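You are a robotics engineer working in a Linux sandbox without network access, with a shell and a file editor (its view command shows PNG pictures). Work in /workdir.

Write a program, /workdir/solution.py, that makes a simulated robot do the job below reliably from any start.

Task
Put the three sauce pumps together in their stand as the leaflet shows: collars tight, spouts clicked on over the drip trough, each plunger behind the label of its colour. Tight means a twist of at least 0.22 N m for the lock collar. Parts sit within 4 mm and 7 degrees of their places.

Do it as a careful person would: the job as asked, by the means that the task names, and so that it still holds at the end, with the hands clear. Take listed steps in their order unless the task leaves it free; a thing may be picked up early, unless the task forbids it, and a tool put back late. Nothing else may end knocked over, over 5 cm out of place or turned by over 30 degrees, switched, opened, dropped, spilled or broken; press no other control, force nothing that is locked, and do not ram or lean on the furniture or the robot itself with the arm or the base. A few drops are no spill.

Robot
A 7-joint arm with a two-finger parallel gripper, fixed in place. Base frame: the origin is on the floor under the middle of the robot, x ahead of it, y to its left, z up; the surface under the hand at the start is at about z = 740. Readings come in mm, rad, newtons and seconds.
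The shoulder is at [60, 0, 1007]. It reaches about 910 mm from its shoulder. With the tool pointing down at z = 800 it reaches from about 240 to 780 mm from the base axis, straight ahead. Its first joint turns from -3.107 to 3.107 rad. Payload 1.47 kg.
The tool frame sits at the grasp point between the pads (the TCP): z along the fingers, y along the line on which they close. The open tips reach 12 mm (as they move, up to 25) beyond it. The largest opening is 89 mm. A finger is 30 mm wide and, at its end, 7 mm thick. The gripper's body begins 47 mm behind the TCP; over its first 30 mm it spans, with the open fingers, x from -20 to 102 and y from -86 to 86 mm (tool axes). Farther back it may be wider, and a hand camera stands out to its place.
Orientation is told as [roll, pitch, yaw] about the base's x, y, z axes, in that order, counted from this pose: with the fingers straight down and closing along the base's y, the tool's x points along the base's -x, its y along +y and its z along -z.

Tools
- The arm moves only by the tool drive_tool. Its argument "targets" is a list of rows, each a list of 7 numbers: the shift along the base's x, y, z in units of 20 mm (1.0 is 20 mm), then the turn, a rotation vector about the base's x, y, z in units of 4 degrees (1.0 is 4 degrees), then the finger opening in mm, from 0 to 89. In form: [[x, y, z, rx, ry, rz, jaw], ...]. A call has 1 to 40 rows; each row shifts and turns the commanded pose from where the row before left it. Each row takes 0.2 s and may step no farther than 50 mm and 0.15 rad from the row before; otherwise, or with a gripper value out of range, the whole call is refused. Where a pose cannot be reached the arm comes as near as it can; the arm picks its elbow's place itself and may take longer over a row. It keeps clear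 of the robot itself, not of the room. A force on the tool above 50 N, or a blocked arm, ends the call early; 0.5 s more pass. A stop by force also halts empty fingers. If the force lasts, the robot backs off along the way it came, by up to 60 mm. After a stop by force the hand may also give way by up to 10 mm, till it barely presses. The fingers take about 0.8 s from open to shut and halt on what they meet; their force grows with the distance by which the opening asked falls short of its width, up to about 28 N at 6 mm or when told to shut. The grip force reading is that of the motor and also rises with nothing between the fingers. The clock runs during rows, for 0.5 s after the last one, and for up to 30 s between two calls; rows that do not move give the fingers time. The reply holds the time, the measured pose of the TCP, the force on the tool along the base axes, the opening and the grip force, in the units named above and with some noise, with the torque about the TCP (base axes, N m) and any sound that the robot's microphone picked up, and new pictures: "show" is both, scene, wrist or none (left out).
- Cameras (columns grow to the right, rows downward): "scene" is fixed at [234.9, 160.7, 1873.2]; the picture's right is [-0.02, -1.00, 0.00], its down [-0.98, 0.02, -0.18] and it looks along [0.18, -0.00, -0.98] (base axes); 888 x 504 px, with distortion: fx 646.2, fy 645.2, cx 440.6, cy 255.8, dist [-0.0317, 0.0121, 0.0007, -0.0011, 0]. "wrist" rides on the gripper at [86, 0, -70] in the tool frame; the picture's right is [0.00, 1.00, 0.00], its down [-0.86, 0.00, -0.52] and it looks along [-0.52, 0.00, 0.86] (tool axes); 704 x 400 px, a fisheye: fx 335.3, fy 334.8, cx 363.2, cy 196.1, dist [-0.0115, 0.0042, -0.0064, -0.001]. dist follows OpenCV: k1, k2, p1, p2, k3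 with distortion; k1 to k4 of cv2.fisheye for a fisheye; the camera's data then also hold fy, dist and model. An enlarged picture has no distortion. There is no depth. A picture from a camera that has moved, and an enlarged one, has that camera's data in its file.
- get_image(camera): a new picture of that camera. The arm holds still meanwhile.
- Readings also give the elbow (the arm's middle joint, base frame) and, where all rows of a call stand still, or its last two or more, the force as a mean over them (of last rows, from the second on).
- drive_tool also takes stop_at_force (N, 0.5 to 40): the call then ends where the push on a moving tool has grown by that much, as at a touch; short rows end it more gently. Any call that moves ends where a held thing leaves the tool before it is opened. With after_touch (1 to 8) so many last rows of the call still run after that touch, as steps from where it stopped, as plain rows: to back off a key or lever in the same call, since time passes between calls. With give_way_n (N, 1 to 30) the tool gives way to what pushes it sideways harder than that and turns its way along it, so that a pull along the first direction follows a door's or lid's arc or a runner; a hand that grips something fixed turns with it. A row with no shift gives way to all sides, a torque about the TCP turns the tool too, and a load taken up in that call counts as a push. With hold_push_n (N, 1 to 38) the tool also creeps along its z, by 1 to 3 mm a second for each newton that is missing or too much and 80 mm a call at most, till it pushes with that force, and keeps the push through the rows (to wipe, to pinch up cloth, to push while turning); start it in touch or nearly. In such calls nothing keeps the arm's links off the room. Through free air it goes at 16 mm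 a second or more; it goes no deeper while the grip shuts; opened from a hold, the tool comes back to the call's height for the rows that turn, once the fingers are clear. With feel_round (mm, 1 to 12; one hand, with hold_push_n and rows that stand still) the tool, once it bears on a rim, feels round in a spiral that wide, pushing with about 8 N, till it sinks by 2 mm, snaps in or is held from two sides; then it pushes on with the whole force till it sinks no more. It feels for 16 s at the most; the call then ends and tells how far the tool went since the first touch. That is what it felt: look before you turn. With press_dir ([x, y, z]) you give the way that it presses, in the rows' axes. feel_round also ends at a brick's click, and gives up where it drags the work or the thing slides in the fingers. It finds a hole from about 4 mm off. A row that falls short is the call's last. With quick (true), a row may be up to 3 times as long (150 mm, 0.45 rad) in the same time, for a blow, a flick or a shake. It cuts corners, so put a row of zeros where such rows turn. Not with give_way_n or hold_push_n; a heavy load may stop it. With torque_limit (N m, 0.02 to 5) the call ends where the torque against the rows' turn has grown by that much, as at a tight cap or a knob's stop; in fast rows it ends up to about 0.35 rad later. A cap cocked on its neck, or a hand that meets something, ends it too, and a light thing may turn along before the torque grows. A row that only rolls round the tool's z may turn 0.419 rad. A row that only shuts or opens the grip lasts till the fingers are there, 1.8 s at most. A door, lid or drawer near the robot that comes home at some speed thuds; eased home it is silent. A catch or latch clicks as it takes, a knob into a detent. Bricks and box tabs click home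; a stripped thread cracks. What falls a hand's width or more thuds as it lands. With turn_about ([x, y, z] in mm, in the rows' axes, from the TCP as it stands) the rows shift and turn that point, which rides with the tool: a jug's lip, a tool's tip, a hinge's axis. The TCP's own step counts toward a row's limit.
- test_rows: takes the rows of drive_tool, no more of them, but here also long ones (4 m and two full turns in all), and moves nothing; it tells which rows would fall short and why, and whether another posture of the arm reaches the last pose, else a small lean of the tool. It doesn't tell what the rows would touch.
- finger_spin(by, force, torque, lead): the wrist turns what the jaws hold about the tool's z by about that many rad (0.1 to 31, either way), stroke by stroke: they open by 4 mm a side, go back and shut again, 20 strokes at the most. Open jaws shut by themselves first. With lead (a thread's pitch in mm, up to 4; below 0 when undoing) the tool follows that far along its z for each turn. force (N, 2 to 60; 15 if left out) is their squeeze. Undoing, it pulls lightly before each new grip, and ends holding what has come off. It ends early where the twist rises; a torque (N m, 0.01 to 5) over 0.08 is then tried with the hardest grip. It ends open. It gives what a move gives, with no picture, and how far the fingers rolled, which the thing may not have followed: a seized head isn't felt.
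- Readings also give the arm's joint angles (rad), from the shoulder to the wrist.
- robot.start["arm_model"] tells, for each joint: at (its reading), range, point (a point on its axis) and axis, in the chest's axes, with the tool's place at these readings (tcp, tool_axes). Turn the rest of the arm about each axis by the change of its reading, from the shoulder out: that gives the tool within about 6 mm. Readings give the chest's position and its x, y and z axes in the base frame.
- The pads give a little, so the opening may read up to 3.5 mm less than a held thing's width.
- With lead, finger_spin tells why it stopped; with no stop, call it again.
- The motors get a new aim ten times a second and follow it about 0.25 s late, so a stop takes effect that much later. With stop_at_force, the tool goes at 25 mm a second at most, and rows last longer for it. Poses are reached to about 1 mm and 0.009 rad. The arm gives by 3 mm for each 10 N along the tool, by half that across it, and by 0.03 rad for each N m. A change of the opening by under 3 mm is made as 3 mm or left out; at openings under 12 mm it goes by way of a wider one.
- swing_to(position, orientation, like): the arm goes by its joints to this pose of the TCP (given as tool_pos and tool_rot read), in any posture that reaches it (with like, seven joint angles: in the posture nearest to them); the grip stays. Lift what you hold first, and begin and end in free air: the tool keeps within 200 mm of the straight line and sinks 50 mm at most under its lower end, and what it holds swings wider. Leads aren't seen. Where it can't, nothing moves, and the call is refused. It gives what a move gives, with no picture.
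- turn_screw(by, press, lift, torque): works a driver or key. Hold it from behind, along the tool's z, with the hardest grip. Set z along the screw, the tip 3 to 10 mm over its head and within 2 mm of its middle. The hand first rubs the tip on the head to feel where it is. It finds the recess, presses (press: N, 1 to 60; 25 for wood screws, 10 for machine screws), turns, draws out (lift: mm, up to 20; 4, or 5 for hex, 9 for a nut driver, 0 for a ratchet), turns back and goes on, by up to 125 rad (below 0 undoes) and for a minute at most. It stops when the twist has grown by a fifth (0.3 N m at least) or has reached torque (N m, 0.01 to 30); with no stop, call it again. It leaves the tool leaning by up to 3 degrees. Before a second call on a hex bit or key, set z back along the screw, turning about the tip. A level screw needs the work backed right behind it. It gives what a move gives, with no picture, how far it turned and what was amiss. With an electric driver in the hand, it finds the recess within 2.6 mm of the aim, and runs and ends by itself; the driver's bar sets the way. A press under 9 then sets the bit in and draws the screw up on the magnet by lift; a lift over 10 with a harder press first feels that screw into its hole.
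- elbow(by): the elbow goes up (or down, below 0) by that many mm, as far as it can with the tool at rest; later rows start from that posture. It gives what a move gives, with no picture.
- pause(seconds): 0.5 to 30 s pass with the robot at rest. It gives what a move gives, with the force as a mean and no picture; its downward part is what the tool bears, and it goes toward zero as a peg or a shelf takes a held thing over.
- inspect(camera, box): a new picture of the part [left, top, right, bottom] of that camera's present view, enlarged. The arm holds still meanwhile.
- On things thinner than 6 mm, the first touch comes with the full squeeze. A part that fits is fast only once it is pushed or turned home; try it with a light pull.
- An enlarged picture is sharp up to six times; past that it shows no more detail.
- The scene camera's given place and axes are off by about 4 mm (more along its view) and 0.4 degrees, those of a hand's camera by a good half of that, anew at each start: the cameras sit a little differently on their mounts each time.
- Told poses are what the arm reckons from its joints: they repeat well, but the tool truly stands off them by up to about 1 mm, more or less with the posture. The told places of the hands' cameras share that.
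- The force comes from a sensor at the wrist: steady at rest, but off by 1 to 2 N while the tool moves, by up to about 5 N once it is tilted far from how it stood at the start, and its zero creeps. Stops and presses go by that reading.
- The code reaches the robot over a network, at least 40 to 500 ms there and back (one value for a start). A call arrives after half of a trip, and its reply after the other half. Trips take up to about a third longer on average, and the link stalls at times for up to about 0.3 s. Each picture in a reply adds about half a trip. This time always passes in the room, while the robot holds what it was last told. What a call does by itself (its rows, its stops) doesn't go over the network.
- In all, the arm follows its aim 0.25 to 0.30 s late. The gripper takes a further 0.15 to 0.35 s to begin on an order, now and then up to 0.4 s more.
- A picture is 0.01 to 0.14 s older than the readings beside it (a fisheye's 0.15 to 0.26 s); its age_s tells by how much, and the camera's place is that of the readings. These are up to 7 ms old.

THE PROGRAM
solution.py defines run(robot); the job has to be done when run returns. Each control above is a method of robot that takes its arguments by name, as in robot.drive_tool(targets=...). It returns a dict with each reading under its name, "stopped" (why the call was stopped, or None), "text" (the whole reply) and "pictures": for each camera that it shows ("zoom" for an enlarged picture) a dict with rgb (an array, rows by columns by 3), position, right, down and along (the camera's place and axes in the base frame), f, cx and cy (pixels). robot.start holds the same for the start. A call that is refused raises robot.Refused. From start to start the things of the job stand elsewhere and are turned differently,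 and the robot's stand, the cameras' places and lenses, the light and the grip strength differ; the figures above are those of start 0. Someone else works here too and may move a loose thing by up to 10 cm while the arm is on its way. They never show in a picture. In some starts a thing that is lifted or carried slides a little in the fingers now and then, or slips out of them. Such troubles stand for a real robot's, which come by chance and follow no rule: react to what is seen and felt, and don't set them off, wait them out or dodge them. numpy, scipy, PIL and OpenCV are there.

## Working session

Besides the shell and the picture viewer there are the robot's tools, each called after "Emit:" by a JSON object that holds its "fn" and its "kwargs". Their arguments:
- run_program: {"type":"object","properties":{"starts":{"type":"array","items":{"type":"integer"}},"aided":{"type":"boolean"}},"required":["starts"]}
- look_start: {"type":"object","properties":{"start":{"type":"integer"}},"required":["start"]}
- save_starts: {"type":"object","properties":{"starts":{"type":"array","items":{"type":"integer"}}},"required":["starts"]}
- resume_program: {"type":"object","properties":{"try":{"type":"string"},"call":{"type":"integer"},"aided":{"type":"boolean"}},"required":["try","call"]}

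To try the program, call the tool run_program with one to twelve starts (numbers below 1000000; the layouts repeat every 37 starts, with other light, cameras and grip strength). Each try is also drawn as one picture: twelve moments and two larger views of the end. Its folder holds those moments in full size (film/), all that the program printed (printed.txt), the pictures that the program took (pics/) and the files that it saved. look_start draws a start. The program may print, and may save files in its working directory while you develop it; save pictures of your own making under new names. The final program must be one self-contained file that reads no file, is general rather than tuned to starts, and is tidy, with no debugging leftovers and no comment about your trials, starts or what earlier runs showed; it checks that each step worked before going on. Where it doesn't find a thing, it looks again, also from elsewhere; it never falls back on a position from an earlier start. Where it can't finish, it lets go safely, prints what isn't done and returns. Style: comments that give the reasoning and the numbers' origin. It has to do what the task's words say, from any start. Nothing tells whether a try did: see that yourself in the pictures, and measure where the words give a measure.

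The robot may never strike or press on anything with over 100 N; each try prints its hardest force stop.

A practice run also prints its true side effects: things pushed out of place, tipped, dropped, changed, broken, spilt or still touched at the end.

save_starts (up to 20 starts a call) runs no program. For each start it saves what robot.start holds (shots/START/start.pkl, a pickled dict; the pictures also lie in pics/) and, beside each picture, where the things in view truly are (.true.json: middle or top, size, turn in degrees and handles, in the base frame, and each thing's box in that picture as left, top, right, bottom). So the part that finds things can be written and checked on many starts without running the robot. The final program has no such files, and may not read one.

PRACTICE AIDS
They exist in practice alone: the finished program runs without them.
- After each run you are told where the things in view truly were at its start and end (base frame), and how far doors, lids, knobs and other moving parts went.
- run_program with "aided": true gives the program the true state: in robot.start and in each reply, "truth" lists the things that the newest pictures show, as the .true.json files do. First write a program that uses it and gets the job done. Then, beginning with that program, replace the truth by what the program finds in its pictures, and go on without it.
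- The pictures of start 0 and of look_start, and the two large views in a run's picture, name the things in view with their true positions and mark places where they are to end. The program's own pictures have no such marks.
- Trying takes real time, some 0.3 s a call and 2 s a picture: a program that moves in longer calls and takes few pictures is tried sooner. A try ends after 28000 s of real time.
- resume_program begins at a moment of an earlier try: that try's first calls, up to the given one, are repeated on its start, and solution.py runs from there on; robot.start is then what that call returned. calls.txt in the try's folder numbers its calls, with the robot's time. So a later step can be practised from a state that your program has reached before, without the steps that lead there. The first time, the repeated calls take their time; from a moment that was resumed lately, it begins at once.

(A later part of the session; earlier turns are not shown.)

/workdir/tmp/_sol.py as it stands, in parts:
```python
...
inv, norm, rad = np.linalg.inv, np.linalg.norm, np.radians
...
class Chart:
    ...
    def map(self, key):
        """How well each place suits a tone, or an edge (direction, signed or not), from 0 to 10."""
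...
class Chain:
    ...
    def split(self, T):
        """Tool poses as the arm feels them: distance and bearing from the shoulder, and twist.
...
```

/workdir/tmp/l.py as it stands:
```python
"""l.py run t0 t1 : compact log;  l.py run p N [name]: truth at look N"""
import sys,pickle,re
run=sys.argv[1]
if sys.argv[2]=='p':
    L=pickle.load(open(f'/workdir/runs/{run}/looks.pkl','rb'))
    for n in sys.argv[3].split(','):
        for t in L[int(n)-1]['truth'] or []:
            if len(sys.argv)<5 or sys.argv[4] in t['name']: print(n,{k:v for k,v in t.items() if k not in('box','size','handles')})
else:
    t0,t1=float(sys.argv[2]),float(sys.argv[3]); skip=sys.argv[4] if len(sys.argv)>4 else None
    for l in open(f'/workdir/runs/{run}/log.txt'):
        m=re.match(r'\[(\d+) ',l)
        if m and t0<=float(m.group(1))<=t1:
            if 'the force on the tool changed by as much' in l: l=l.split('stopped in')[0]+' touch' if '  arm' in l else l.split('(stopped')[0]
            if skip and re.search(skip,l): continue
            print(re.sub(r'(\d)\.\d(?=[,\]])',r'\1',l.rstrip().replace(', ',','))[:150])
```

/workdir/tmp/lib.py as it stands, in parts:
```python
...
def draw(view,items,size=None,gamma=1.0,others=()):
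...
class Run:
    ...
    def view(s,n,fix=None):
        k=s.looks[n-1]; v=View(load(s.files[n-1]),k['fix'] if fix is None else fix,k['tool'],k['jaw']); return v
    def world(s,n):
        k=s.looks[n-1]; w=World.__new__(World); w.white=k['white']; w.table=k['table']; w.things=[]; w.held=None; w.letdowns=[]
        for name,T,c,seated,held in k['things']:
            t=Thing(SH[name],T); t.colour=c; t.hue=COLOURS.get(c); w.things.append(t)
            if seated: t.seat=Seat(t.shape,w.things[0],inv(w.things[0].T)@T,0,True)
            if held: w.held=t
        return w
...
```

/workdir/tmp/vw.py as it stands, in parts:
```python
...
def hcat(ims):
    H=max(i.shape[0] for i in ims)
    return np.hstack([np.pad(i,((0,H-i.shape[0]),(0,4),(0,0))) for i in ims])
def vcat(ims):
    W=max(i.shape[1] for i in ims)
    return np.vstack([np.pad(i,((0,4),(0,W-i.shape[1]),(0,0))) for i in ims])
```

```bash
cd /workdir; cat src/30_vision.py
```

```text
# ---------------------------------------------------------------------------------------------
# Vision: pictures, and the fitting of a shape's edges to them.
# ---------------------------------------------------------------------------------------------

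class View:
    """One picture of the hand camera. `fix` corrects the camera's told place on its mount."""

    def __init__(self, picture, fix, tool=None, jaw=None):
        axes = np.column_stack([picture[k] for k in ("right", "down", "along")])
        self.told = pose(picture["position"], Rotation.from_matrix(axes).as_matrix())
        self.camera = self.told @ fix
        self.tool, self.jaw = tool, jaw
        self.focal = np.array([picture["f"], picture.get("fy", picture["f"])])
        self.centre = np.array([picture["cx"], picture["cy"]]) - 0.5    # to pixel centres
        self.fisheye = np.array(picture["dist"]) if picture.get("model") == "fisheye" else None
        self.rgb = cv2.GaussianBlur(np.asarray(picture["rgb"], np.float32), (0, 0), 0.8)
        self.hand = [] if tool is None else [s.at(tool) for s in hand_solids(jaw)]

    @property
    def eye(self):
        return self.camera[:3, 3]

    def project(self, points, camera=None):
        camera = self.camera if camera is None else camera
        p = (points - camera[:3, 3]) @ camera[:3, :3]
        if self.fisheye is None:
            return p[..., :2] / np.maximum(p[..., 2:], 1.0) * self.focal + self.centre
        r = norm(p[..., :2], axis=-1, keepdims=True) + 1e-9
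        t = np.minimum(np.arctan2(r, p[..., 2:]), 1.3)
        t = t * (1 + sum(k * t ** (2 * i + 2) for i, k in enumerate(self.fisheye)))
        return p[..., :2] / r * t * self.focal + self.centre

    def within(self, pixels, border=4):
        height, width = self.rgb.shape[:2]
        return ((pixels > border) & (pixels < [width - 1 - border, height - 1 - border])).all(-1)

    def shows(self, points, own=(), others=()):
        """Which points are in the picture and not hidden. A part's own solids are shrunk so that
        they spare its edges; the others are grown, as their outlines would pass for its edges."""
        seen = self.within(self.project(points))
        for solids, grow in ((own, -0.7), (self.hand, 1.0), (others, 0.7)):
            seen &= ~hidden(solids, points, self.eye, grow)
        return seen

    def sees(self, shape, T, others):
        """Whether enough is in sight to judge by: over a quarter of the edges that the shape turns
        to the camera, or 120 edge points of a large one."""
        points = apply(T, shape.edges_from(apply(inv(T), self.eye))[0])
        facing = ~hidden(shape.at(T), points, self.eye, -0.7)
        return self.shows(points[facing], (), others).sum() > min(0.27 * facing.sum(), 120)

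    def sample(self, image, pixels):
        flat = pixels.astype(np.float32).reshape(-1, pixels.shape[-2], 2)
        values = cv2.remap(image, flat[..., 0], flat[..., 1], cv2.INTER_LINEAR,
                           borderMode=cv2.BORDER_REPLICATE)
        return values.reshape(pixels.shape[:-1] + image.shape[2:])


class Traces:
    """The edges that a picture has across each visible edge point of a shape, within `reach`."""

    def __init__(self, view, camera, shape, T, reach, others):
        self.view = view
        eye = apply(inv(T), view.eye)
        points, along, signs = shape.edges_from(eye, view.focal[0] / norm(eye - shape.middle) > 1.6)
        world = apply(T, points)
        seen = view.shows(world, shape.at(T), others)
        self.pixels = view.project(world, camera)
        step = view.project(apply(T, points + along), camera) - self.pixels
        self.scale = view.focal[0] / norm(world - view.eye, axis=1)       # pixels in a mm
        seen &= norm(step, axis=1) > 0.25 * self.scale                    # not seen end-on
        self.points, self.pixels, self.scale = points[seen], self.pixels[seen], self.scale[seen]
        self.count = len(self.points)
        if not self.count:
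            return
        step, signs = step[seen], signs[seen] * (eye[2] > self.points[:, 2])
        self.normal = unit(step) @ [[0, -1], [1, 0]]
        n = int(np.ceil(reach * np.median(self.scale) / 0.7)) + 3
        across = np.arange(-n, n + 1) * 0.7
        lines = self.pixels[:, None] + across[:, None] * self.normal[:, None]
        profile = np.mean([view.sample(view.rgb, lines + k * step[:, None])
                           for k in (-0.9, -0.3, 0.3, 0.9)], axis=0)
        slope = (profile[:, 2:] - profile[:, :-2]) / 1.4
        size = norm(slope, axis=-1)
        before, here, after = size[:, :-2], size[:, 1:-1], size[:, 2:]
        peak = (here > before) & (here >= after)
        peak &= signs[:, None] * slope[:, 1:-1].sum(-1) >= 0
        bend = np.minimum(before - 2 * here + after, -1e-9)
        offsets = across[2:-2] + 0.7 * np.clip(0.5 * (before - after) / bend, -0.5, 0.5)
        # As a share of the brightness an edge is as strong on the black lid as on the white jar.
        # Grain gives slopes of about 0.005 a pixel and a plain edge 0.05 or more.
        contrast = here / (profile[:, 2:-2].mean(-1) + 25.0)
        strength = peak * contrast ** 2 / (contrast ** 2 + 0.025 ** 2)
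        best = np.argsort(-strength, axis=1)[:, :8]
        self.offsets = np.take_along_axis(offsets, best, 1) / self.scale[:, None]
        self.strength = np.take_along_axis(strength, best, 1)

    def shift(self, T, camera):
        """How far (mm) each point would move across its edge."""
        moved = self.view.project(apply(T, self.points), camera) - self.pixels
        return (moved * self.normal).sum(1) / self.scale

    def support(self, spread):
        return self.nearest(np.zeros(self.count), spread)[1]

    def coincide(self, other):
        """For each point and each of the other's, whether they lie on one edge of the picture."""
        apart = (other.pixels - self.pixels[:, None]) / self.scale[:, None, None]
        return ((np.abs((apart * self.normal[:, None]).sum(-1)) < 1.5) & (norm(apart, axis=-1) < 4)
                & (np.abs(self.normal @ other.normal.T) > 0.9))

    def nearest(self, shift, spread):
        """For each point so moved: how far off its likeliest edge lies, and how far to trust it."""
        gaps = self.offsets - shift[:, None]
        spread = np.maximum(spread, 0.8 / self.scale)[:, None]
        trust = self.strength * np.exp(-0.5 * (gaps / spread) ** 2)
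        best = np.arange(self.count), trust.argmax(1)
        return gaps[best], trust[best]


def fit(shape, T, views, slack, reach=3.0, others=(), frame=None, sway=0.0, mount=None):
    """Move pose T till the shape's edges lie on those of the pictures. Gives the pose, and for
    each visible edge point how well the pictures bear it out, from 0 to 1.

    slack: how far T may be off (3 shifts in mm, 3 turns in degrees) along the axes of `frame`,
    by default the base's axes at the shape's middle. sway: how far (degrees) each picture may be
    off on its own, as the arm's errors differ with its posture. mount: the slack of the camera on
    its mount; the views' cameras are then corrected too.
    """
    frame = pose(apply(T, shape.middle)) if frame is None else frame
    local = inv(frame) @ T
    slack = np.vstack([slack, np.zeros(6) if mount is None else mount]
                      + [(0, 0, 0, sway, sway, 0)] * len(views)) * [1, 1, 1, *rad([1] * 3)]
    free = slack > 0
    steps = np.eye(slack.size)[free.ravel()].reshape(-1, *slack.shape)
    prior, v = np.diag(slack[free] ** -2.0), np.zeros(slack.shape)

    def placed(v):
        return frame @ nudge(v[0]) @ local

    def camera(v, k):
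        return views[k].camera @ nudge(v[1] + v[2 + k])

    for spreads in ([reach, reach * 0.7, reach * 0.5], [min(reach * 0.4, 1.2), 0.8, 0.6],
                    [0.5, 0.4, 0.3]):
        traces = []
        for k, view in enumerate(views):
            t = Traces(view, camera(v, k), shape, placed(v), 2.2 * spreads[0], others)
            if t.count:
                traces.append((t, np.column_stack([
                    t.shift(placed(v + d * 1e-4), camera(v + d * 1e-4, k)) / 1e-4
                    if d[[0, 1, 2 + k]].any() else np.zeros(t.count) for d in steps])))
        if sum(t.count for t, _ in traces) < 12:
            return T, np.zeros(1)
        change = np.zeros(len(steps))
        for spread in np.repeat(spreads, 3):
            H, g = prior, -prior @ (v[free] + change)
            for t, J in traces:
                gaps, trust = t.nearest(J @ change, spread)
                # Neighbouring points err alike, so a picture counts as 40 measurements of 0.3 mm.
                w = trust * 40.0 / max(t.count, 60) / max(0.3, spread, 0.6 / t.scale.mean()) ** 2
                H, g = H + (J.T * w) @ J, g + (J.T * w) @ gaps
            change += np.linalg.solve(H, g)
        v[free] += change
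    if mount is not None:
        for view in views:
            view.camera = view.camera @ nudge(v[1])
    return placed(v), np.concatenate([t.nearest(J @ change, 0.6)[1] for t, J in traces])
```

```bash
cd /workdir; sed -n 196,222p src/20_shapes.py; cat > tmp/q1.py <<'E'
from lib import *
R=Run('020_start222')
ims=[]
for n,m in ((90,90),(90,91),(86,86),(121,121)):
    v=R.view(n); w=R.world(m); t=w.held
    T=R.looks[n-1]['tool']@inv(R.looks[m-1]['tool'])@t.T
    print(n,m,(inv(R.looks[n-1]['tool'])@T)[:3,2:].T)
    ims.append(draw(v,[(t.shape,T)],600))
cv2.imwrite('/workdir/tmp/a.png',vcat([hcat(ims[:2]),hcat(ims[2:])]))
E
cd tmp; python3 q1.py
```

```text
    "pale", np.vstack([spots([-7, 7], [-7, 7], [8, 25]), spots([-15, -30, -45, -60], 0, 54)]), 0.85,
    rods=[((0, 0, 30), (0, 0, 42), 5), *bend(-12, 42, 0), ((-12, 0, 54), (-62, 0, 54), 5),
          *bend(-62, 42, 90), ((-74, 0, 38), (-74, 0, 42), 5)],
    fallen=[turn(Y, -29), turn(X, 93), turn(X, -93)])
PLUNGER = Shape(
    "plunger",
    [cylinder((0, 0, 79), (0, 0, 92.5), 17), cylinder((0, 0, 50), (0, 0, 79), 9.2),
     cylinder((0, 0, 0), (0, 0, 50), 6.5)],
    [ring(9, 50, step=1.3), ring(5, 0, step=0.8)],      # the steel rod mirrors too much to show
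    "coloured", np.vstack([ring(12, 86, step=8), ring(5, 86, step=8)])[:, :3], 0.72, period=0,
    rods=[((0, 0, 80), (0, 0, 90), 16.8), *rounded_rim(16.9, 80.5, 1.5),
          *rounded_rim(16.9, 90.3, 2.2)],
    fallen=[turn(Y, 82), turn(Y, 180)])

# Things that are only in the way: two mats, one of them with holders, the leaflet and a basket.
ROWS = (101, 39, -23)
HOLDERS = [(x, y, r, top) for x, r, top in ((122, 15.5, 59), (68, 10.5, 43)) for y in ROWS]
PEGS = [(14, y, 5, 17) for y in ROWS]
TRAY = Shape(
    "tray",
    [box((-150, 150), (-129, 129), (0, MAT))]
    + [cylinder((x, y, MAT), (x, y, top), r) for x, y, r, top in HOLDERS + PEGS],
    [outline(299, 258, MAT, sign=-1)] + [ring(r, top, x, y) for x, y, r, top in HOLDERS],
    "teal", spots(np.linspace(-140, 140, 5), [-66, 8, 70, 122], MAT), 0.6)
PLAIN_MAT = Shape(
    "mat",
    [box((-149, 149), (-130, 130), (0, MAT))],
90 90 [[-0.   -0.   -1.  ]
 [-0.   -0.   99.42]]
90 91 [[ 0.08 -0.   -1.  ]
 [-0.03  0.69 97.84]]
86 86 [[-0.   -0.   -1.  ]
 [-0.   -0.   99.42]]
121 121 [[ 0.   -0.   -1.  ]
 [ 0.    0.   99.42]]
```

View /workdir/tmp/a.png

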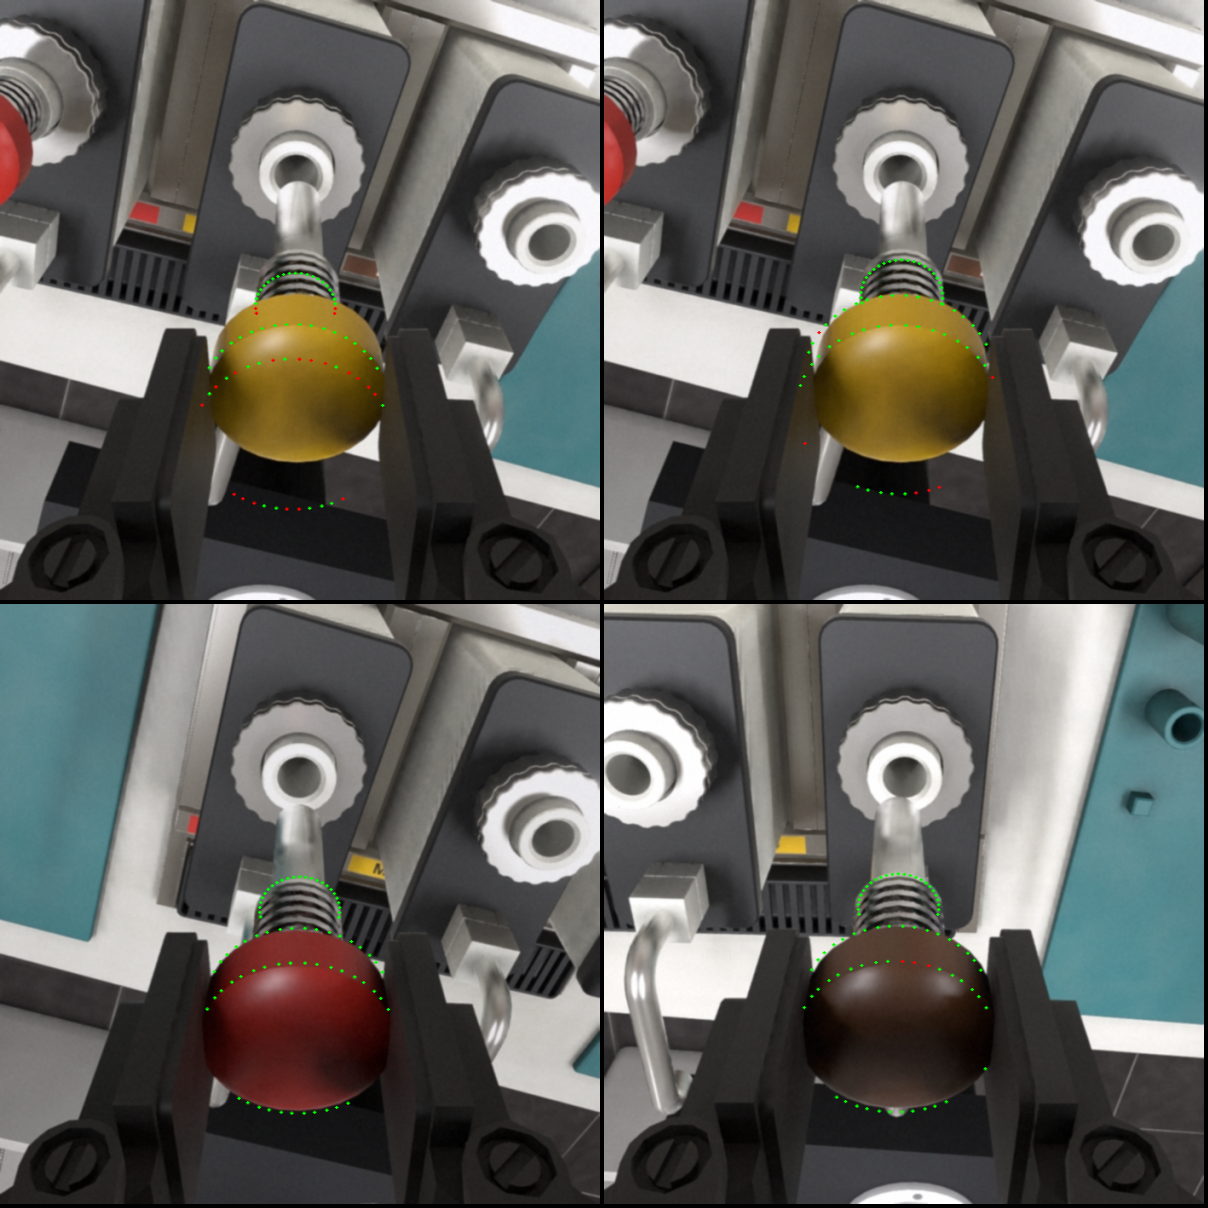

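```bash
cd /workdir; grep -h " load " runs/0{15,16,17,18,19,20}_start*/log.txt | python3 -c "
import sys,re
for l in sys.stdin:
    m=re.findall(r'\[([-\d., ]+)\]',l); d=[float(x) for x in m[-2].split(',')]; r=[float(x) for x in m[-1].split(',')]
    if max(map(abs,d))>3.5 or max(map(abs,r))>5: print(l.strip())
" | cut -c1-110 | head -70; grep -c " load " runs/0{18,19,20}_start*/log.txt | awk -F: '{s+=$2} END {print s}'
```

```text
[2654 p223] load jar 1.14 1.14 [-5.1, 1.1, 1.0] [-0.2, 1.0, 0.1]
[3964 p338] load spout 0.75 0.88 [6.1, 1.2, -1.0] [0.4, -1.7, 0.2]
[3966 p339] load spout 0.63 0.81 [-0.5, -0.0, 4.9] [-0.3, 8.0, 0.1]
[3971 p340] load spout 0.63 1.02 [-4.9, 0.0, -1.4] [0.2, -0.2, -0.1]
[4009 p345] load spout 0.72 0.88 [1.4, 0.7, 3.7] [0.9, 0.5, 0.4]
[4014 p346] load spout 0.79 0.99 [2.1, -0.2, 3.7] [-0.1, -26.2, 0.1]
[4107 p355] load spout 1.02 1.04 [-6.0, -0.1, -0.2] [0.0, 4.9, -0.0]
[5443 p485] load spout 0.83 0.88 [-3.4, 0.7, 2.6] [0.4, 8.4, 0.1]
[5450 p486] load spout 0.82 0.84 [-5.2, 0.4, 7.7] [0.1, 0.8, -0.2]
[5574 p496] load spout 0.57 0.64 [-0.4, 0.0, 2.2] [-0.2, -37.2, -0.4]
[5578 p497] load spout 0.59 0.75 [-4.3, -0.1, -1.1] [0.7, -29.8, -0.1]
[5676 p505] load spout 0.73 0.81 [4.0, 0.2, -3.6] [-0.3, 12.4, 0.0]
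[5686 p506] load spout 0.7 0.81 [-4.0, -0.6, -1.3] [-0.1, -22.3, -0.2]
[5778 p512] load spout 0.77 0.83 [0.7, -1.1, -6.5] [0.1, -30.7, -0.1]
[5783 p513] load spout 0.75 0.78 [1.7, 0.2, -6.7] [-0.7, -19.3, 0.6]
[5870 p520] load spout 0.86 0.96 [-5.1, -0.5, 6.0] [-0.1, -2.5, -0.1]
[161 p19] load drip trough 0.61 0.71 [-0.4, -0.8, -5.9] [-0.5, -0.0, -0.1]
[270 p28] load jar 1.07 1.07 [1.5, -4.2, -0.5] [-0.5, 0.5, -0.3]
[598 p55] load jar 0.7 1.05 [-1.7, -3.6, -0.3] [-0.3, -0.2, -0.2]
[824 p75] load jar 0.62 0.77 [0.4, -2.9, -5.3] [-0.5, 0.3, -0.4]
[949 p85] load jar 0.72 1.02 [-4.9, -3.7, 16.2] [0.3, 0.5, -0.0]
[1202 p108] load jar 0.7 1.06 [1.1, -4.5, -1.5] [-0.3, 0.8, 0.0]
[1561 p138] load jar 0.67 1.03 [-0.1, -4.1, -0.6] [-0.3, 0.3, -0.0]
[1630 p145] load jar 1.15 1.15 [-1.3, -3.6, -2.2] [-0.7, 0.6, -0.0]
[1269 p112] load spout 0.78 0.92 [-9.3, -0.1, 0.8] [0.4, -16.5, 0.6]
[1393 p124] load spout 1.07 1.07 [-2.0, 0.4, -3.6] [0.2, 0.9, -0.1]
[1396 p125] load spout 0.71 0.97 [-8.3, -0.3, -1.0] [-0.3, -10.1, 0.1]
[1398 p126] load spout 0.66 1.04 [-6.2, 0.1, 0.4] [-0.6, 11.1, 0.1]
[1452 p128] load spout 0.52 0.98 [-6.1, -0.4, -2.9] [0.3, 15.6, -0.0]
[1560 p138] load spout 0.65 1.08 [-4.6, -0.4, 0.8] [0.0, 12.0, -0.0]
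[482 p47] load jar 1.08 1.12 [-9.5, 0.1, -2.1] [-1.1, -4.3, 0.3]
[564 p51] load jar 0.13 0.31 [-4.2, 0.0, -5.0] [0.5, 1.4, -0.1]
[578 p52] load jar 0.15 0.15 [7.8, 0.5, -2.2] [0.4, 1.2, 0.1]
[619 p54] load jar 0.17 0.18 [7.8, 0.3, -1.7] [0.0, 0.0, 0.1]
[663 p56] load jar 0.11 1.02 [-13.2, -0.5, -6.3] [0.5, -5.0, -0.2]
[676 p57] load jar 0.7 1.12 [-4.2, 0.2, -4.3] [-0.1, -6.5, 0.1]
[1214 p107] load spout 0.82 0.92 [-5.5, -0.2, -0.4] [0.4, 2.0, 0.1]
[1327 p120] load spout 0.72 0.92 [-5.0, -0.3, 1.1] [0.3, 4.0, -0.1]
[1329 p121] load spout 0.89 1.09 [3.4, 0.2, 1.6] [-0.2, -13.6, -0.1]
[1052 p72] load collar 0.57 0.92 [1.6, 0.2, 3.7] [0.1, 0.3, 0.0]
[847 p80] load barrel 1.01 1.01 [4.1, -1.1, -0.0] [0.4, 0.3, 0.1]
[2914 p266] load red plunger 1.0 1.07 [3.7, 1.0, 3.2] [-2.0, -8.0, 0.4]
[3099 p282] load spout 0.89 0.98 [-6.8, -0.7, 6.5] [-1.2, 0.3, -0.6]
[3209 p293] load spout 1.02 1.06 [3.6, 0.3, -2.0] [-0.0, 12.7, -0.1]
[3210 p294] load spout 0.93 1.02 [-0.0, 0.3, 1.3] [-0.4, 6.6, 0.1]
[3216 p295] load spout 0.63 1.07 [0.2, -0.3, 1.0] [-0.2, -40.0, 0.2]
[3308 p307] load spout 0.91 1.11 [0.3, 0.3, -0.1] [-0.0, 8.0, -0.1]
[3310 p308] load spout 0.8 0.88 [5.9, 0.7, -3.9] [-0.1, 11.1, -0.0]
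[3318 p309] load spout 0.8 1.1 [-1.9, -0.7, -1.2] [-0.0, -42.0, 0.1]
[181 p19] load drip trough 1.05 1.1 [-0.1, -1.2, 3.6] [-0.0, 0.5, -0.1]
[871 p87] load lid 0.36 0.5 [-1.8, -0.0, -0.7] [-0.0, -37.3, 0.1]
[1524 p152] load red plunger 1.0 1.07 [-1.3, -0.6, 3.8] [-0.1, -5.5, 0.1]
[2162 p213] load spout 1.08 1.08 [-4.1, 0.9, 1.4] [0.7, 0.9, 0.4]
[2206 p219] load spout 0.81 0.85 [4.1, -0.3, 2.7] [-0.2, -4.4, -0.1]
[1536 p147] load collar 0.45 0.52 [1.3, 0.2, -6.7] [1.2, 41.1, 0.0]
[1554 p149] load collar 0.49 0.53 [2.3, 1.5, -6.3] [0.5, -18.9, -0.1]
[1938 p181] load jar 1.17 1.17 [-1.5, -1.9, -3.8] [-0.3, 0.8, -0.6]
[2215 p201] load barrel 0.72 0.96 [-0.7, -1.2, -0.1] [1.7, 10.8, 0.1]
[3163 p286] load yellow plunger 0.95 1.02 [-3.8, -0.9, 5.4] [0.3, -3.5, -0.2]
[233 p20] load drip trough 0.28 0.73 [8.1, 1.9, -16.2] [1.5, 1.9, -0.9]
[235 p21] load drip trough 0.8 0.83 [8.3, -0.6, -3.1] [-0.0, 1.0, -0.2]
[284 p25] load jar 0.03 1.06 [-5.3, -0.1, -2.9] [-0.2, -0.5, -0.0]
[316 p27] load jar 0.0 1.23 [4.0, 0.2, 2.9] [-0.2, 3.4, 0.1]
[664 p59] load jar 0.99 1.16 [-16.0, 0.2, -4.6] [0.0, -9.0, 0.1]
[744 p63] load jar 0.05 0.06 [7.1, -0.1, 11.8] [0.1, 5.4, -0.0]
[752 p64] load jar 0.06 0.1 [4.8, -0.0, 6.7] [0.4, 0.6, -0.1]
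[766 p65] load jar 0.06 0.08 [8.5, -0.0, 10.7] [0.1, 3.2, -0.0]
[876 p71] load jar 0.07 0.09 [6.6, -0.2, 11.6] [0.1, 5.3, -0.1]
[1442 p118] load spout 0.82 0.88 [-4.9, 0.7, 1.3] [0.0, 4.3, 0.1]
[250 p23] load drip trough 0.64 0.87 [2.7, 0.0, 1.0] [0.1, 9.2, -0.8]
753grep: runs/015_start*/log.txt: No such file or directory
grep: runs/017_start*/log.txt: No such file or directory
```

```bash
cd /workdir; for s in 224 226 227 228 231 233 244 246 253 256; do echo == $s $(tail -1 runs/020_start$s/log.txt); grep "TROUBLE\|STUCK" runs/020_start$s/log.txt | cut -c1-100; done
```

```text
== 224 [1392 p104] END 146.92
[116 p12] TROUBLE the drip trough slipped out of the fingers
[176 p17] TROUBLE the drip trough slipped out of the fingers
[468 p42] TROUBLE the lid slipped out of the fingers
== 226 [1097 p92] END 206.24
== 227 [1549 p128] END 998.8
[113 p12] TROUBLE the spout is not where it was
[171 p17] TROUBLE the fingers did not close on the spout
[573 p55] TROUBLE the barrel slipped out of the fingers
[1064 p84] TROUBLE the spout slipped out of the fingers
== 228 [1433 p119] END 453.9
[211 p20] TROUBLE the fingers did not close on the drip trough
[287 p25] TROUBLE the fingers did not close on the drip trough
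[360 p30] TROUBLE the fingers did not close on the drip trough
== 231 [2188 p162] END 239.71
[158 p13] TROUBLE the jar slipped out of the fingers
[879 p62] TROUBLE the collar slipped out of the fingers
[1463 p107] TROUBLE there is no way to take hold of the drip trough
[1642 p120] TROUBLE the lid slipped out of the fingers
== 233 [1548 p107] END 107.7
[319 p27] TROUBLE the fingers did not close on the lid
[436 p36] TROUBLE the fingers did not close on the drip trough
== 244 [1164 p97] END 82.17
[280 p24] TROUBLE the jar does not go home
== 246 [1185 p86] END 73.74
== 253 [1660 p132] END 296.75
[718 p60] TROUBLE the spout is not where it was
[971 p77] TROUBLE the spout slipped out of the fingers
[1091 p86] TROUBLE the spout does not go home
[1097 p87] TROUBLE the spout cannot be put there as it is held
[1102 p87] TROUBLE the spout slipped out of the fingers
[1390 p105] TROUBLE the spout does not go home
== 256 [1204 p100] END 137.89
[98 p13] TROUBLE the drip trough is not as it was seen before
[165 p18] TROUBLE the drip trough slipped out of the fingers
```

```bash
cd /workdir; python3 tmp/l.py 020_start228 100 480 'sits\?.* 0.0 \[0,0,0' | head -70; echo; python3 tmp/l.py 020_start233 260 520 'sits\?.* 0.0 \[0,0,0'| head -50
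```

```text
[104 p12] gripped [0,-0,0] 40.0 [0,0,1]
[113 p13] load drip trough 0.96 0.96 [0,0,1] [0,0,-0]
[113 p13] base stand 1.29 [0,0,0] -0.52
[119 p14] load drip trough 0.84 0.9 [-8,-1,-2] [0,0,-0]
[119 p14] base stand 1.32 [0,0,0] 0.41
[128 p14]   arm [316,265,783] 40.0 [0,-0,1]  touch
[128 p14] lowered [0,-0,1] [0,-0,1]
[131 p15] sits? drip trough 0.67 [-6,5,1] 1.94 -0.43
[152 p18] sits? drip trough 0.92 [-5,5,1] 3.9 -0.08
[152 p18] sits? drip trough 0.92 [-5,5,1] 3.9 -0.08
[152 p18] found drip trough [310,269,770] 176.55 0.75
[152 p18] examined [317,263,758] missing [] 159.42
[152 p18] plan drip trough [310,269,770] REST [634,42,769] 179.7 cost 4.28 w 40 54.0 lean 3 0 twist 86 41
[188 p19] refined drip trough 1.13 [313,267,755] [3,-2,-14] 179.31
[200 p20] refined drip trough 1.11 [315,266,756] [1,-1,0] 178.68
[207 p20] gripped [-0,-0,-0] 48.3 [-0,-2,-0]
[211 p20] TROUBLE the fingers did not close on the drip trough
[232 p23] gone? drip trough [314,264,755] 0.94
[232 p23] sits? drip trough 0.93 [-5,5,0] 4.29 -0.12
[232 p23] found drip trough [311,270,760] 178.49 0.93
[232 p23] examined [315,266,756] missing [] 178.87
[232 p23] plan drip trough [311,270,760] REST [634,42,769] 179.7 cost 5.01 w 40 54.0 lean 2 0 twist 86 41
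[255 p24] refined drip trough 1.06 [306,274,755] [-4,4,-5] 179.27
[263 p25] refined drip trough 1.05 [332,248,756] [25,-27,0] 177.51
[283 p25] gripped [0,0,-0] 48.1 [0,0,0]
[287 p25] TROUBLE the fingers did not close on the drip trough
[307 p28] gone? drip trough [321,256,755] 0.9
[307 p28] sits? drip trough 0.93 [-5,5,0] 4.43 -0.09
[307 p28] found drip trough [309,271,759] 1.76 0.9
[307 p28] examined [332,248,756] missing [] 279.42
[307 p28] plan drip trough [309,271,759] final [317,263,748] 0.0 cost 5.38 w 40 54.0 lean 13 15 twist 85 87
[343 p29] refined drip trough 0.52 [316,263,750] [7,-7,-8] 0.42
[348 p30] refined drip trough 0.56 [316,264,750] [0,1,-0] 0.15
[357 p30] gripped [-0,-0,0] 48.1 [0,1,1]
[360 p30] TROUBLE the fingers did not close on the drip trough
[383 p33] gone? drip trough [310,268,755] 0.81
[383 p33] sits? drip trough 0.93 [-5,6,1] 4.78 -0.08
[383 p33] found drip trough [311,269,759] 5.29 0.95
[383 p33] examined [316,264,750] missing [] 366.94
[383 p33] plan drip trough [311,269,759] final [317,263,748] 0.0 cost 6.39 w 40 54.0 lean 17 15 twist -92 -91
[418 p34] refined drip trough 0.69 [310,270,759] [-0,0,-0] 1.6
[423 p35] refined drip trough 0.75 [310,270,760] [0,-0,1] 1.33
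[433 p35] gripped [-0,-0,0] 40.0 [-1,0,1]
[436 p36] load drip trough 0.77 0.77 [-0,0,-0] [0,-0,0]
[436 p36] base stand 1.18 [-0,-0,0] 0.29
[445 p36]   arm [321,258,784] 40.0 [-1,1,0]  touch
[445 p36] firmer [0,-0,4] [-1,1,0]
[446 p36]   arm [321,258,784] 40.0 [-1,1,0]  touch
[446 p36] lowered [-0,-0,4] [-1,1,0]
[449 p37] sits? drip trough 0.76 [0,0,-1] 0.19 -0.21
[449 p37] plan jar [248,507,802] final [465,280,748] 0.0 cost 1.03 w 56 70.0 lean 0 0 twist -28 9
[455 p38] refined jar 1.2 [247,507,802] [-0,-0,0] 0.16
[460 p39] refined jar 1.17 [246,507,802] [-0,-0,0] 0.15
[468 p39] gripped [0,0,0] 55.9 [-0,0,0]
[475 p40] load jar 1.15 1.15 [-0,0,-0] [-0,-0,-0]
[475 p40] base stand 1.12 [0,-0,0] -0.31

[262 p23] gripped [0,0,-0] 56.0 [-0,0,-0]
[274 p24] load jar 0.81 0.83 [-1,-1,1] [0,0,-0]
[274 p24] base stand 0.0 [0,0,0] 0.0
[283 p24]   arm [259,482,858] 56.0 [-1,-3,1]  touch
[283 p24] lowered [0,-0,-0] [-1,-3,1]
[288 p25] sits? jar 1.08 [0,-1,-0] 0.41 -0.12
[288 p25] plan lid [12,558,762] final [389,360,850] 0.0 cost 4.17 w 60 74.0 lean 0 0 twist -50 3
[296 p26] refined lid 1.06 [11,558,760] [-1,0,-1] 0.17
[302 p27] refined lid 1.05 [11,558,760] [-0,-0,-0] 0.0
[314 p27] gripped [0,0,-0] 50.4 [-0,-0,-0]
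[319 p27] TROUBLE the fingers did not close on the lid
[334 p30] gone? lid [11,558,760] 0.08
[334 p30] sits? jar 0.0 [0,0,0] 0.0 0.0
[334 p30] sits? jar 0.0 [0,0,0] 0.0 0.0
[334 p30] sits? jar 0.0 [0,0,0] 0.0 0.0
[334 p30] sits? drip trough 1.02 [-11,7,-1] 0.42 0.01
[334 p30] sits? drip trough 1.02 [-11,7,-1] 0.42 0.01
[334 p30] found lid [70,613,762] 0.64 1.05
[334 p30] found drip trough [245,320,750] 0.59 1.07
[334 p30] examined [11,558,760] missing [] 61.42
[334 p30] plan jar [319,417,803] REST [531,86,748] 0.12 cost 1.06 w 56 70.0 lean 0 0 twist -7 35
[359 p31] refined jar 1.3 [319,417,802] [0,-0,-0] 0.07
[365 p32] refined jar 1.25 [319,417,802] [0,0,0] 0.02
[377 p32] gripped [0,-0,-0] 56.0 [0,-0,0]
[386 p33] load jar 1.1 1.1 [-0,-2,-1] [-0,0,-0]
[399 p33]   arm [534,85,853] 56.0 [-0,-0,0]  touch
[399 p33] lowered [0,0,-0] [-0,-0,0]
[404 p34] plan drip trough [245,320,750] final [244,324,748] 0.0 cost 7.65 w 40 54.0 lean 16 15 twist 80 80
[412 p35] refined drip trough 0.59 [242,324,750] [-2,3,0] 0.09
[419 p36] refined drip trough 0.58 [242,325,750] [0,0,0] 0.04
[432 p36] gripped [0,0,0] 47.2 [0,1,1]
[436 p36] TROUBLE the fingers did not close on the drip trough
[453 p38]   route faults 1 18
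[460 p39] gone? drip trough [243,324,752] 0.84
[460 p39] sits? jar 1.21 [0,0,-1] 0.45 -0.16
[460 p39] sits? jar 1.23 [2,0,-1] 0.45 0.09
[460 p39] sits? drip trough 1.0 [0,-0,-2] 0.4 0.39
[460 p39] found drip trough [244,324,758] 0.0 0
[460 p39] examined [242,325,750] missing [] 69.82
[460 p39] plan jar [532,86,802] final [319,417,748] 0.0 cost 1.06 w 56 70.0 lean 0 0 twist 34 -7
[467 p40] refined jar 1.25 [532,86,802] [0,-0,0] 0.04
[473 p41] refined jar 1.2 [532,86,802] [-0,-0,-0] 0.12
[485 p41] gripped [-0,-0,-0] 56.0 [0,-0,0]
[494 p42] load jar 1.12 1.12 [1,-1,-0] [0,-0,0]
[494 p42] base stand 1.2 [0,-0,0] 0.07
[510 p42]   arm [320,416,853] 56.0 [0,-0,0]  touch
[510 p42] lowered [0,0,-0] [0,-0,0]
[514 p43] sits? jar 1.19 [-0,0,-0] 0.11 -0.14
[514 p43] plan lid [70,613,762] final [390,361,850] 0.0 cost 4.14 w 60 74.0 lean 1 0 twist -43 3
```

```bash
cd /workdir; python3 tmp/l.py 020_start244 200 330 'sits\?.* 0.0 \[0,0,0' | head -40; echo; python3 tmp/l.py 020_start231 1380 1650 'sits\?.* 0.0 \[0,0,0'| head -60
```

```text
[203 p21] gripped [-0,0,0] 3.2 [-0,0,0]
[211 p22] load jar 1.0 1.0 [4,-0,-0] [-0,-0,-0]
[211 p22] base stand 1.29 [0,0,0] 0.23
[218 p22]   arm [355,483,894] 2.8 [-0,0,0]  touch
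[218 p22] firmer [0,0,32] [-0,0,0]
[219 p22]   arm [355,483,894] 2.8 [-0,0,0]  touch
[219 p22] lowered [0,-0,32] [-0,0,0]
[224 p23] load jar 1.04 1.04 [1,0,-1] [-0,0,0]
[224 p23] base stand 1.3 [-0,-0,0] -0.1
[231 p23]   arm [356,483,895] 2.8 [2,1,1]  touch
[231 p23] firmer [0,0,35] [2,1,1]
[248 p23] felt [-2,6,31] [-3,0,8]
[250 p23]   arm [352,491,890] 2.8 [-1,0,0]  touch
[250 p23] lowered [-3,8,30] [-1,0,0]
[253 p24] load jar 0.96 0.99 [2,-0,-1] [0,0,0]
[253 p24] base stand 1.3 [-0,0,0] -0.05
[260 p24]   arm [356,483,892] 2.8 [-0,0,0]  touch
[260 p24] firmer [-0,1,35] [-0,0,0]
[278 p24]   arm [347,494,887] 2.8 [-0,0,0] stopped in row 10: it sank and bears again,or is held from two sides; []
[278 p24] felt [-9,11,30] [-0,0,0]
[280 p24]   arm [347,494,887] 2.8 [0,-0,-0]  touch
[280 p24] lowered [-9,12,29] [0,-0,-0]
[280 p24] TROUBLE the jar does not go home
[285 p25] load jar 0.69 0.75 [-5,0,2] [0,-16,-0]
[288 p26] load jar 0.96 1.2 [-4,0,2] [-0,1,0]
[297 p26]   arm [243,550,864] 2.8 [0,0,0]  touch
[297 p26] lowered [0,0,-0] [0,0,0]
[313 p30] sits? jar 1.12 [1,-0,-1] 0.25 -0.11
[313 p30] sits? jar 1.1 [1,-0,-0] 0.51 -0.27
[313 p30] sits? drip trough 1.03 [-0,-0,-2] 1.04 -0.05
[313 p30] examined [304,451,747] missing [] 46.97
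[313 p30] plan jar [182,556,802] final [304,451,747] 0.0 cost 1.39 w 56 70.0 lean 0 0 twist -77 -24
[318 p31] refined jar 1.28 [183,555,802] [0,-1,-0] 0.15
[322 p32] refined jar 1.26 [183,555,802] [-0,0,0] 0.09

[1381 p100] refined drip trough 1.14 [430,-418,758] [0,0,0] 179.99
[1387 p101] refined drip trough 1.13 [430,-419,758] [-0,-0,-0] 179.9
[1399 p101] gripped [-0,0,-0] 40.0 [-0,-0,0]
[1404 p102] load drip trough 1.12 1.12 [-0,-0,0] [0,0,0]
[1415 p102]   arm [437,-419,779] 40.0 [0,-0,0]  touch
[1415 p102] lowered [0,-0,-2] [0,-0,0]
[1419 p103] plan drip trough [431,-418,757] REST [430,-418,769] 180.0 cost 3.44 w 40 54.0 lean 15 15 twist 48 48
[1424 p104] refined drip trough 1.1 [430,-418,758] [-0,-0,0] 179.98
[1430 p105] refined drip trough 1.13 [431,-418,758] [0,0,-0] 179.93
[1442 p105] gripped [-0,-0,0] 40.0 [0,-0,0]
[1447 p106] load drip trough 1.12 1.12 [-0,-1,0] [0,-0,0]
[1459 p106]   arm [437,-420,780] 40.0 [-0,0,0]  touch
[1459 p106] lowered [0,-0,-1] [-0,0,0]
[1463 p107] TROUBLE there is no way to take hold of the drip trough
[1482 p110] gone? drip trough [431,-419,757] 1.09
[1482 p110] sits? drip trough 0.04 [0,-0,-0] 0.4 0.15
[1482 p110] found drip trough [432,-419,757] 0.22 0.97
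[1482 p110] examined [429,-418,757] missing [] 213.57
[1482 p110] plan drip trough [432,-419,757] final [356,-24,748] 0.0 cost 7.6 w 40 54.0 lean 15 15 twist 54 107
[1508 p111] refined drip trough 0.83 [433,-418,758] [0,0,0] 0.44
[1514 p112] refined drip trough 0.88 [433,-418,758] [0,-0,0] 0.5
[1526 p112] gripped [0,-0,-0] 40.0 [-0,-0,0]
[1536 p113] load drip trough 0.81 0.81 [0,1,-0] [-0,0,-0]
[1536 p113] base stand 1.27 [-0,-0,0] 0.18
[1551 p113]   arm [354,-91,780] 40.0 [0,-0,0]  touch
[1551 p113] lowered [0,-0,0] [0,-0,0]
[1556 p114] sits? drip trough 0.77 [-0,-0,-0] 0.41 -0.29
[1556 p114] plan jar [496,219,802] final [475,-115,748] 0.0 cost 1.38 w 56 70.0 lean 0 0 twist 18 15
[1564 p115] refined jar 1.24 [496,219,802] [-0,-0,-0] 0.08
[1570 p116] refined jar 1.24 [496,219,802] [0,0,0] 0.08
[1581 p116] gripped [0,0,0] 56.0 [0,-0,0]
[1589 p117] load jar 1.0 1.0 [-0,-1,4] [0,-0,-0]
[1589 p117] base stand 1.16 [0,-0,0] -0.04
[1606 p117]   arm [476,-116,858] 56.0 [-0,-0,0]  touch
[1606 p117] lowered [0,-0,-0] [-0,-0,0]
[1610 p118] sits? jar 1.2 [0,-0,-0] 0.15 -0.21
[1610 p118] plan lid [433,304,761] final [476,-115,850] 0.0 cost 4.03 w 60 74.0 lean 0 0 twist 6 15
[1616 p119] refined lid 1.07 [433,304,761] [-0,0,-0] 0.05
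[1622 p120] refined lid 1.08 [432,304,761] [-0,-0,0] 0.02
[1634 p120] gripped [0,-0,0] 59.9 [0,0,-0]
[1642 p120]   arm [475,156,926] 50.4 [-0,-0,-0] stopped in row 7: the held thing left the tool; the commanded pose is  []
[1642 p120] TROUBLE the lid slipped out of the fingers
```

```bash
cd /workdir; python3 tmp/l.py 020_start231 0 1385 'sits\?.* 0.0 \[0,0,0|refined|load|base|gripped|  arm|lowered' | cut -c1-125 | head -120
```

```text
[0 p0]   route faults 5 35
[23 p4] found stand [440,-25,760] 0.2 1.22
[23 p4] found leaflet [722,-59,876] 0.41 1.11
[44 p7] stand [441,64,740] -0.16 0.58 first [-0,-1,3] fix [-0,-0,3] [1,-0,-1]
[44 p7] stand [441,-25,740] -0.2 0.77 first [-0,-1,3] fix [-0,-0,3] [1,-0,-1]
[44 p7] stand [441,-115,740] -0.23 0.59 first [-0,-1,3] fix [-0,-0,3] [1,0,-1]
[44 p7] labels ['red','yellow','brown'] [0.30000001192092896,7.599999904632568,3.4000000953674316]
[44 p7] found tray [430,-333,771] 0.11 1.04
[44 p7] found leaflet [723,-57,874] 0.07 1.11
[44 p7] found basket [655,-632,784] 0.05 1.08
[44 p7] found jar [530,183,796] 0.04 1.1
[44 p7] found jar [506,284,796] 0.17 1.06
[44 p7] found jar [506,369,801] 2.77 1.01
[44 p7] found lid [356,196,754] 0.51 0.89
[44 p7] found lid [355,375,754] 0.17 0.8
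[44 p7] found lid [355,285,759] 3.52 0.77
[44 p7] found drip trough [429,-433,757] 0.31 0.94
[44 p7] found red plunger [498,-233,794] 0.13 1.3
[44 p7] found yellow plunger [497,-295,794] 0.29 1.17
[44 p7] found brown plunger [497,-357,794] 0.42 1.12
[44 p7] found barrel [552,-233,812] 0.07 0.99
[44 p7] found barrel [551,-295,812] 0.08 0.99
[44 p7] found barrel [551,-357,812] 0.04 0.96
[44 p7] found collar [315,-356,755] 0.21 1.04
[44 p7] found collar [316,-294,755] 0.14 1.03
[44 p7] found collar [311,-219,755] 0.34 0.95
[44 p7] found spout [408,-357,775] 5.1 0.83
[44 p7] found spout [409,-233,777] 0.24 0.87
[44 p7] found spout [409,-296,777] 0.16 0.78
[44 p7] found mat [433,281,744] 0.15 1.44
[44 p7] plan drip trough [429,-433,757] final [356,-25,748] 0.08 cost 5.65 w 40 54.0 lean 15 15 twist 49 -84
[128 p11] sits? drip trough 0.88 [-0,0,-0] 0.36 -0.29
[128 p11] plan jar [529,183,802] final [475,-115,748] 0.0 cost 1.0 w 56 70.0 lean 0 0 twist 8 15
[158 p13] TROUBLE the jar slipped out of the fingers
[172 p16] sits? drip trough 1.15 [-0,-2,-1] 0.6 -0.29
[172 p16] sits? jar 0.43 [2,1,-1] 1.7 0.08
[172 p16] sits? jar 0.0 [0,0,0] 0.0 0.0
[172 p16] sits? jar 0.0 [0,0,0] 0.0 0.0
[172 p16] found jar [532,180,802] 0.2 1.1
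[172 p16] examined [530,183,908] missing [] 52.73
[172 p16] plan jar [532,180,802] final [475,-115,748] 0.0 cost 1.0 w 56 70.0 lean 0 0 twist 8 15
[222 p20] sits? jar 1.04 [-0,0,-0] 0.1 -0.27
[222 p20] plan jar [506,284,802] final [475,-25,748] 0.0 cost 1.05 w 56 70.0 lean 0 0 twist -33 3
[269 p24] sits? jar 1.12 [0,-0,-0] 0.13 -0.13
[269 p24] plan jar [506,372,802] final [476,64,748] 0.0 cost 1.08 w 56 70.0 lean 0 0 twist -40 -9
[317 p28] sits? jar 1.14 [0,-0,-0] 0.11 0.04
[317 p28] plan lid [356,283,762] final [474,-115,850] 0.0 cost 4.15 w 60 74.0 lean 0 0 twist -44 15
[364 p32] sits? lid 1.06 [0,-0,-0] 0.22 -0.15
[364 p32] plan lid [356,372,761] final [475,-25,850] 0.0 cost 4.2 w 60 74.0 lean 0 0 twist -52 3
[412 p36] sits? lid 1.05 [-0,-0,-0] 0.25 -0.17
[412 p36] plan lid [355,196,761] final [476,64,850] 0.0 cost 4.86 w 60 74.0 lean 0 0 twist -34 -9
[456 p40] sits? lid 1.04 [0,0,-0] 0.13 0.21
[456 p40] plan barrel [551,-295,812] final [494,64,766] 0.0 cost 1.02 w 24 38.0 lean 0 0 twist 1 6
[508 p44] sits? barrel 1.11 [1,0,0] 0.51 0.0
[508 p44] plan barrel [551,-233,812] final [493,-25,766] 0.0 cost 1.02 w 24 38.0 lean 0 0 twist -5 3
[556 p48] sits? barrel 1.1 [2,-0,0] 0.61 -0.0
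[556 p48] plan barrel [550,-357,812] final [492,-115,766] 0.0 cost 1.02 w 24 38.0 lean 0 0 twist 6 -1
[606 p52] sits? barrel 1.1 [1,-0,-0] 0.39 0.0
[606 p52] plan collar [314,-355,755] final [495,64,876] 0.0 cost 2.51 w 45.6 59.6 lean 0 0 twist 9 6
[657 p56] sits? collar 0.97 [1,0,0] 1.19 -0.01
[728 p56] spun 12.71 [0,1,-6] the twist at the wrist rose to the torque asked for
[731 p56] plan collar [316,-293,755] final [493,-25,876] 0.0 cost 2.74 w 45.6 59.6 lean 0 0 twist 4 3
[780 p60] sits? collar 0.99 [1,0,0] 0.89 -0.01
[847 p60] spun 12.53 [-0,-0,-6] the twist at the wrist rose to the torque asked for
[851 p60] plan collar [311,-218,755] final [493,-116,876] 0.0 cost 3.56 w 45.6 59.6 lean 0 0 twist 11 -1
[879 p62] TROUBLE the collar slipped out of the fingers
[899 p65] sits? drip trough 0.98 [1,-6,-2] 0.75 -0.12
[899 p65] sits? barrel 0.93 [-0,-0,0] 0.57 -0.0
[899 p65] sits? drip trough 0.98 [1,-6,-2] 0.75 -0.12
[899 p65] found drip trough [356,-24,750] 0.86 0.92
[899 p65] found collar [339,-192,752] 14.89 0.92
[899 p65] examined [370,-199,869] missing [] 106.9
[899 p65] plan barrel [493,-116,831] REST [552,-295,749] 0.11 cost 1.02 w 24 38.0 lean 0 0 twist -1 1
[976 p69] plan lid [475,-115,864] REST [433,302,748] 0.15 cost 4.03 w 60 74.0 lean 0 0 twist 15 6
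[1027 p73] plan jar [475,-115,803] REST [496,218,748] 0.15 cost 1.35 w 56 70.0 lean 0 0 twist 15 18
[1079 p77] plan drip trough [356,-24,750] final [355,-25,748] 0.0 cost 11.84 w 40 47.0 lean 16 15 twist -73 -73
[1124 p80] firmer [0,0,6] [0,-0,-0]
[1130 p81] sits? drip trough 0.8 [-0,-10,2] 1.78 0.31
[1154 p84] sits? drip trough 0.95 [-0,-24,2] 2.44 0.29
[1154 p84] sits? drip trough 0.95 [-0,-24,2] 2.44 0.29
[1154 p84] found drip trough [355,-45,760] 2.35 0.99
[1154 p84] examined [355,-24,758] missing [] 159.33
[1154 p84] plan drip trough [355,-45,760] final [355,-24,748] 0.0 cost 8.2 w 40 47.0 lean 13 15 twist -70 -73
[1225 p88] sits? drip trough 0.8 [0,-12,2] 1.55 0.4
[1250 p91] sits? drip trough 0.96 [1,-7,0] 6.33 0.66
[1250 p91] sits? drip trough 0.96 [1,-7,0] 6.33 0.66
[1250 p91] found drip trough [356,-32,761] 177.68 0.96
[1250 p91] examined [356,-24,758] missing [] 181.39
[1250 p91] plan drip trough [356,-32,761] REST [328,282,769] 179.85 cost 6.55 w 40 47.0 lean 2 0 twist -68 36
[1322 p95] plan drip trough [328,298,757] REST [430,-418,769] 180.0 cost 3.05 w 40 54.0 lean 15 15 twist 41 48
[1376 p99] plan drip trough [430,-419,757] REST [430,-418,769] 180.0 cost 3.5 w 40 54.0 lean 15 15 twist 48 48
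```

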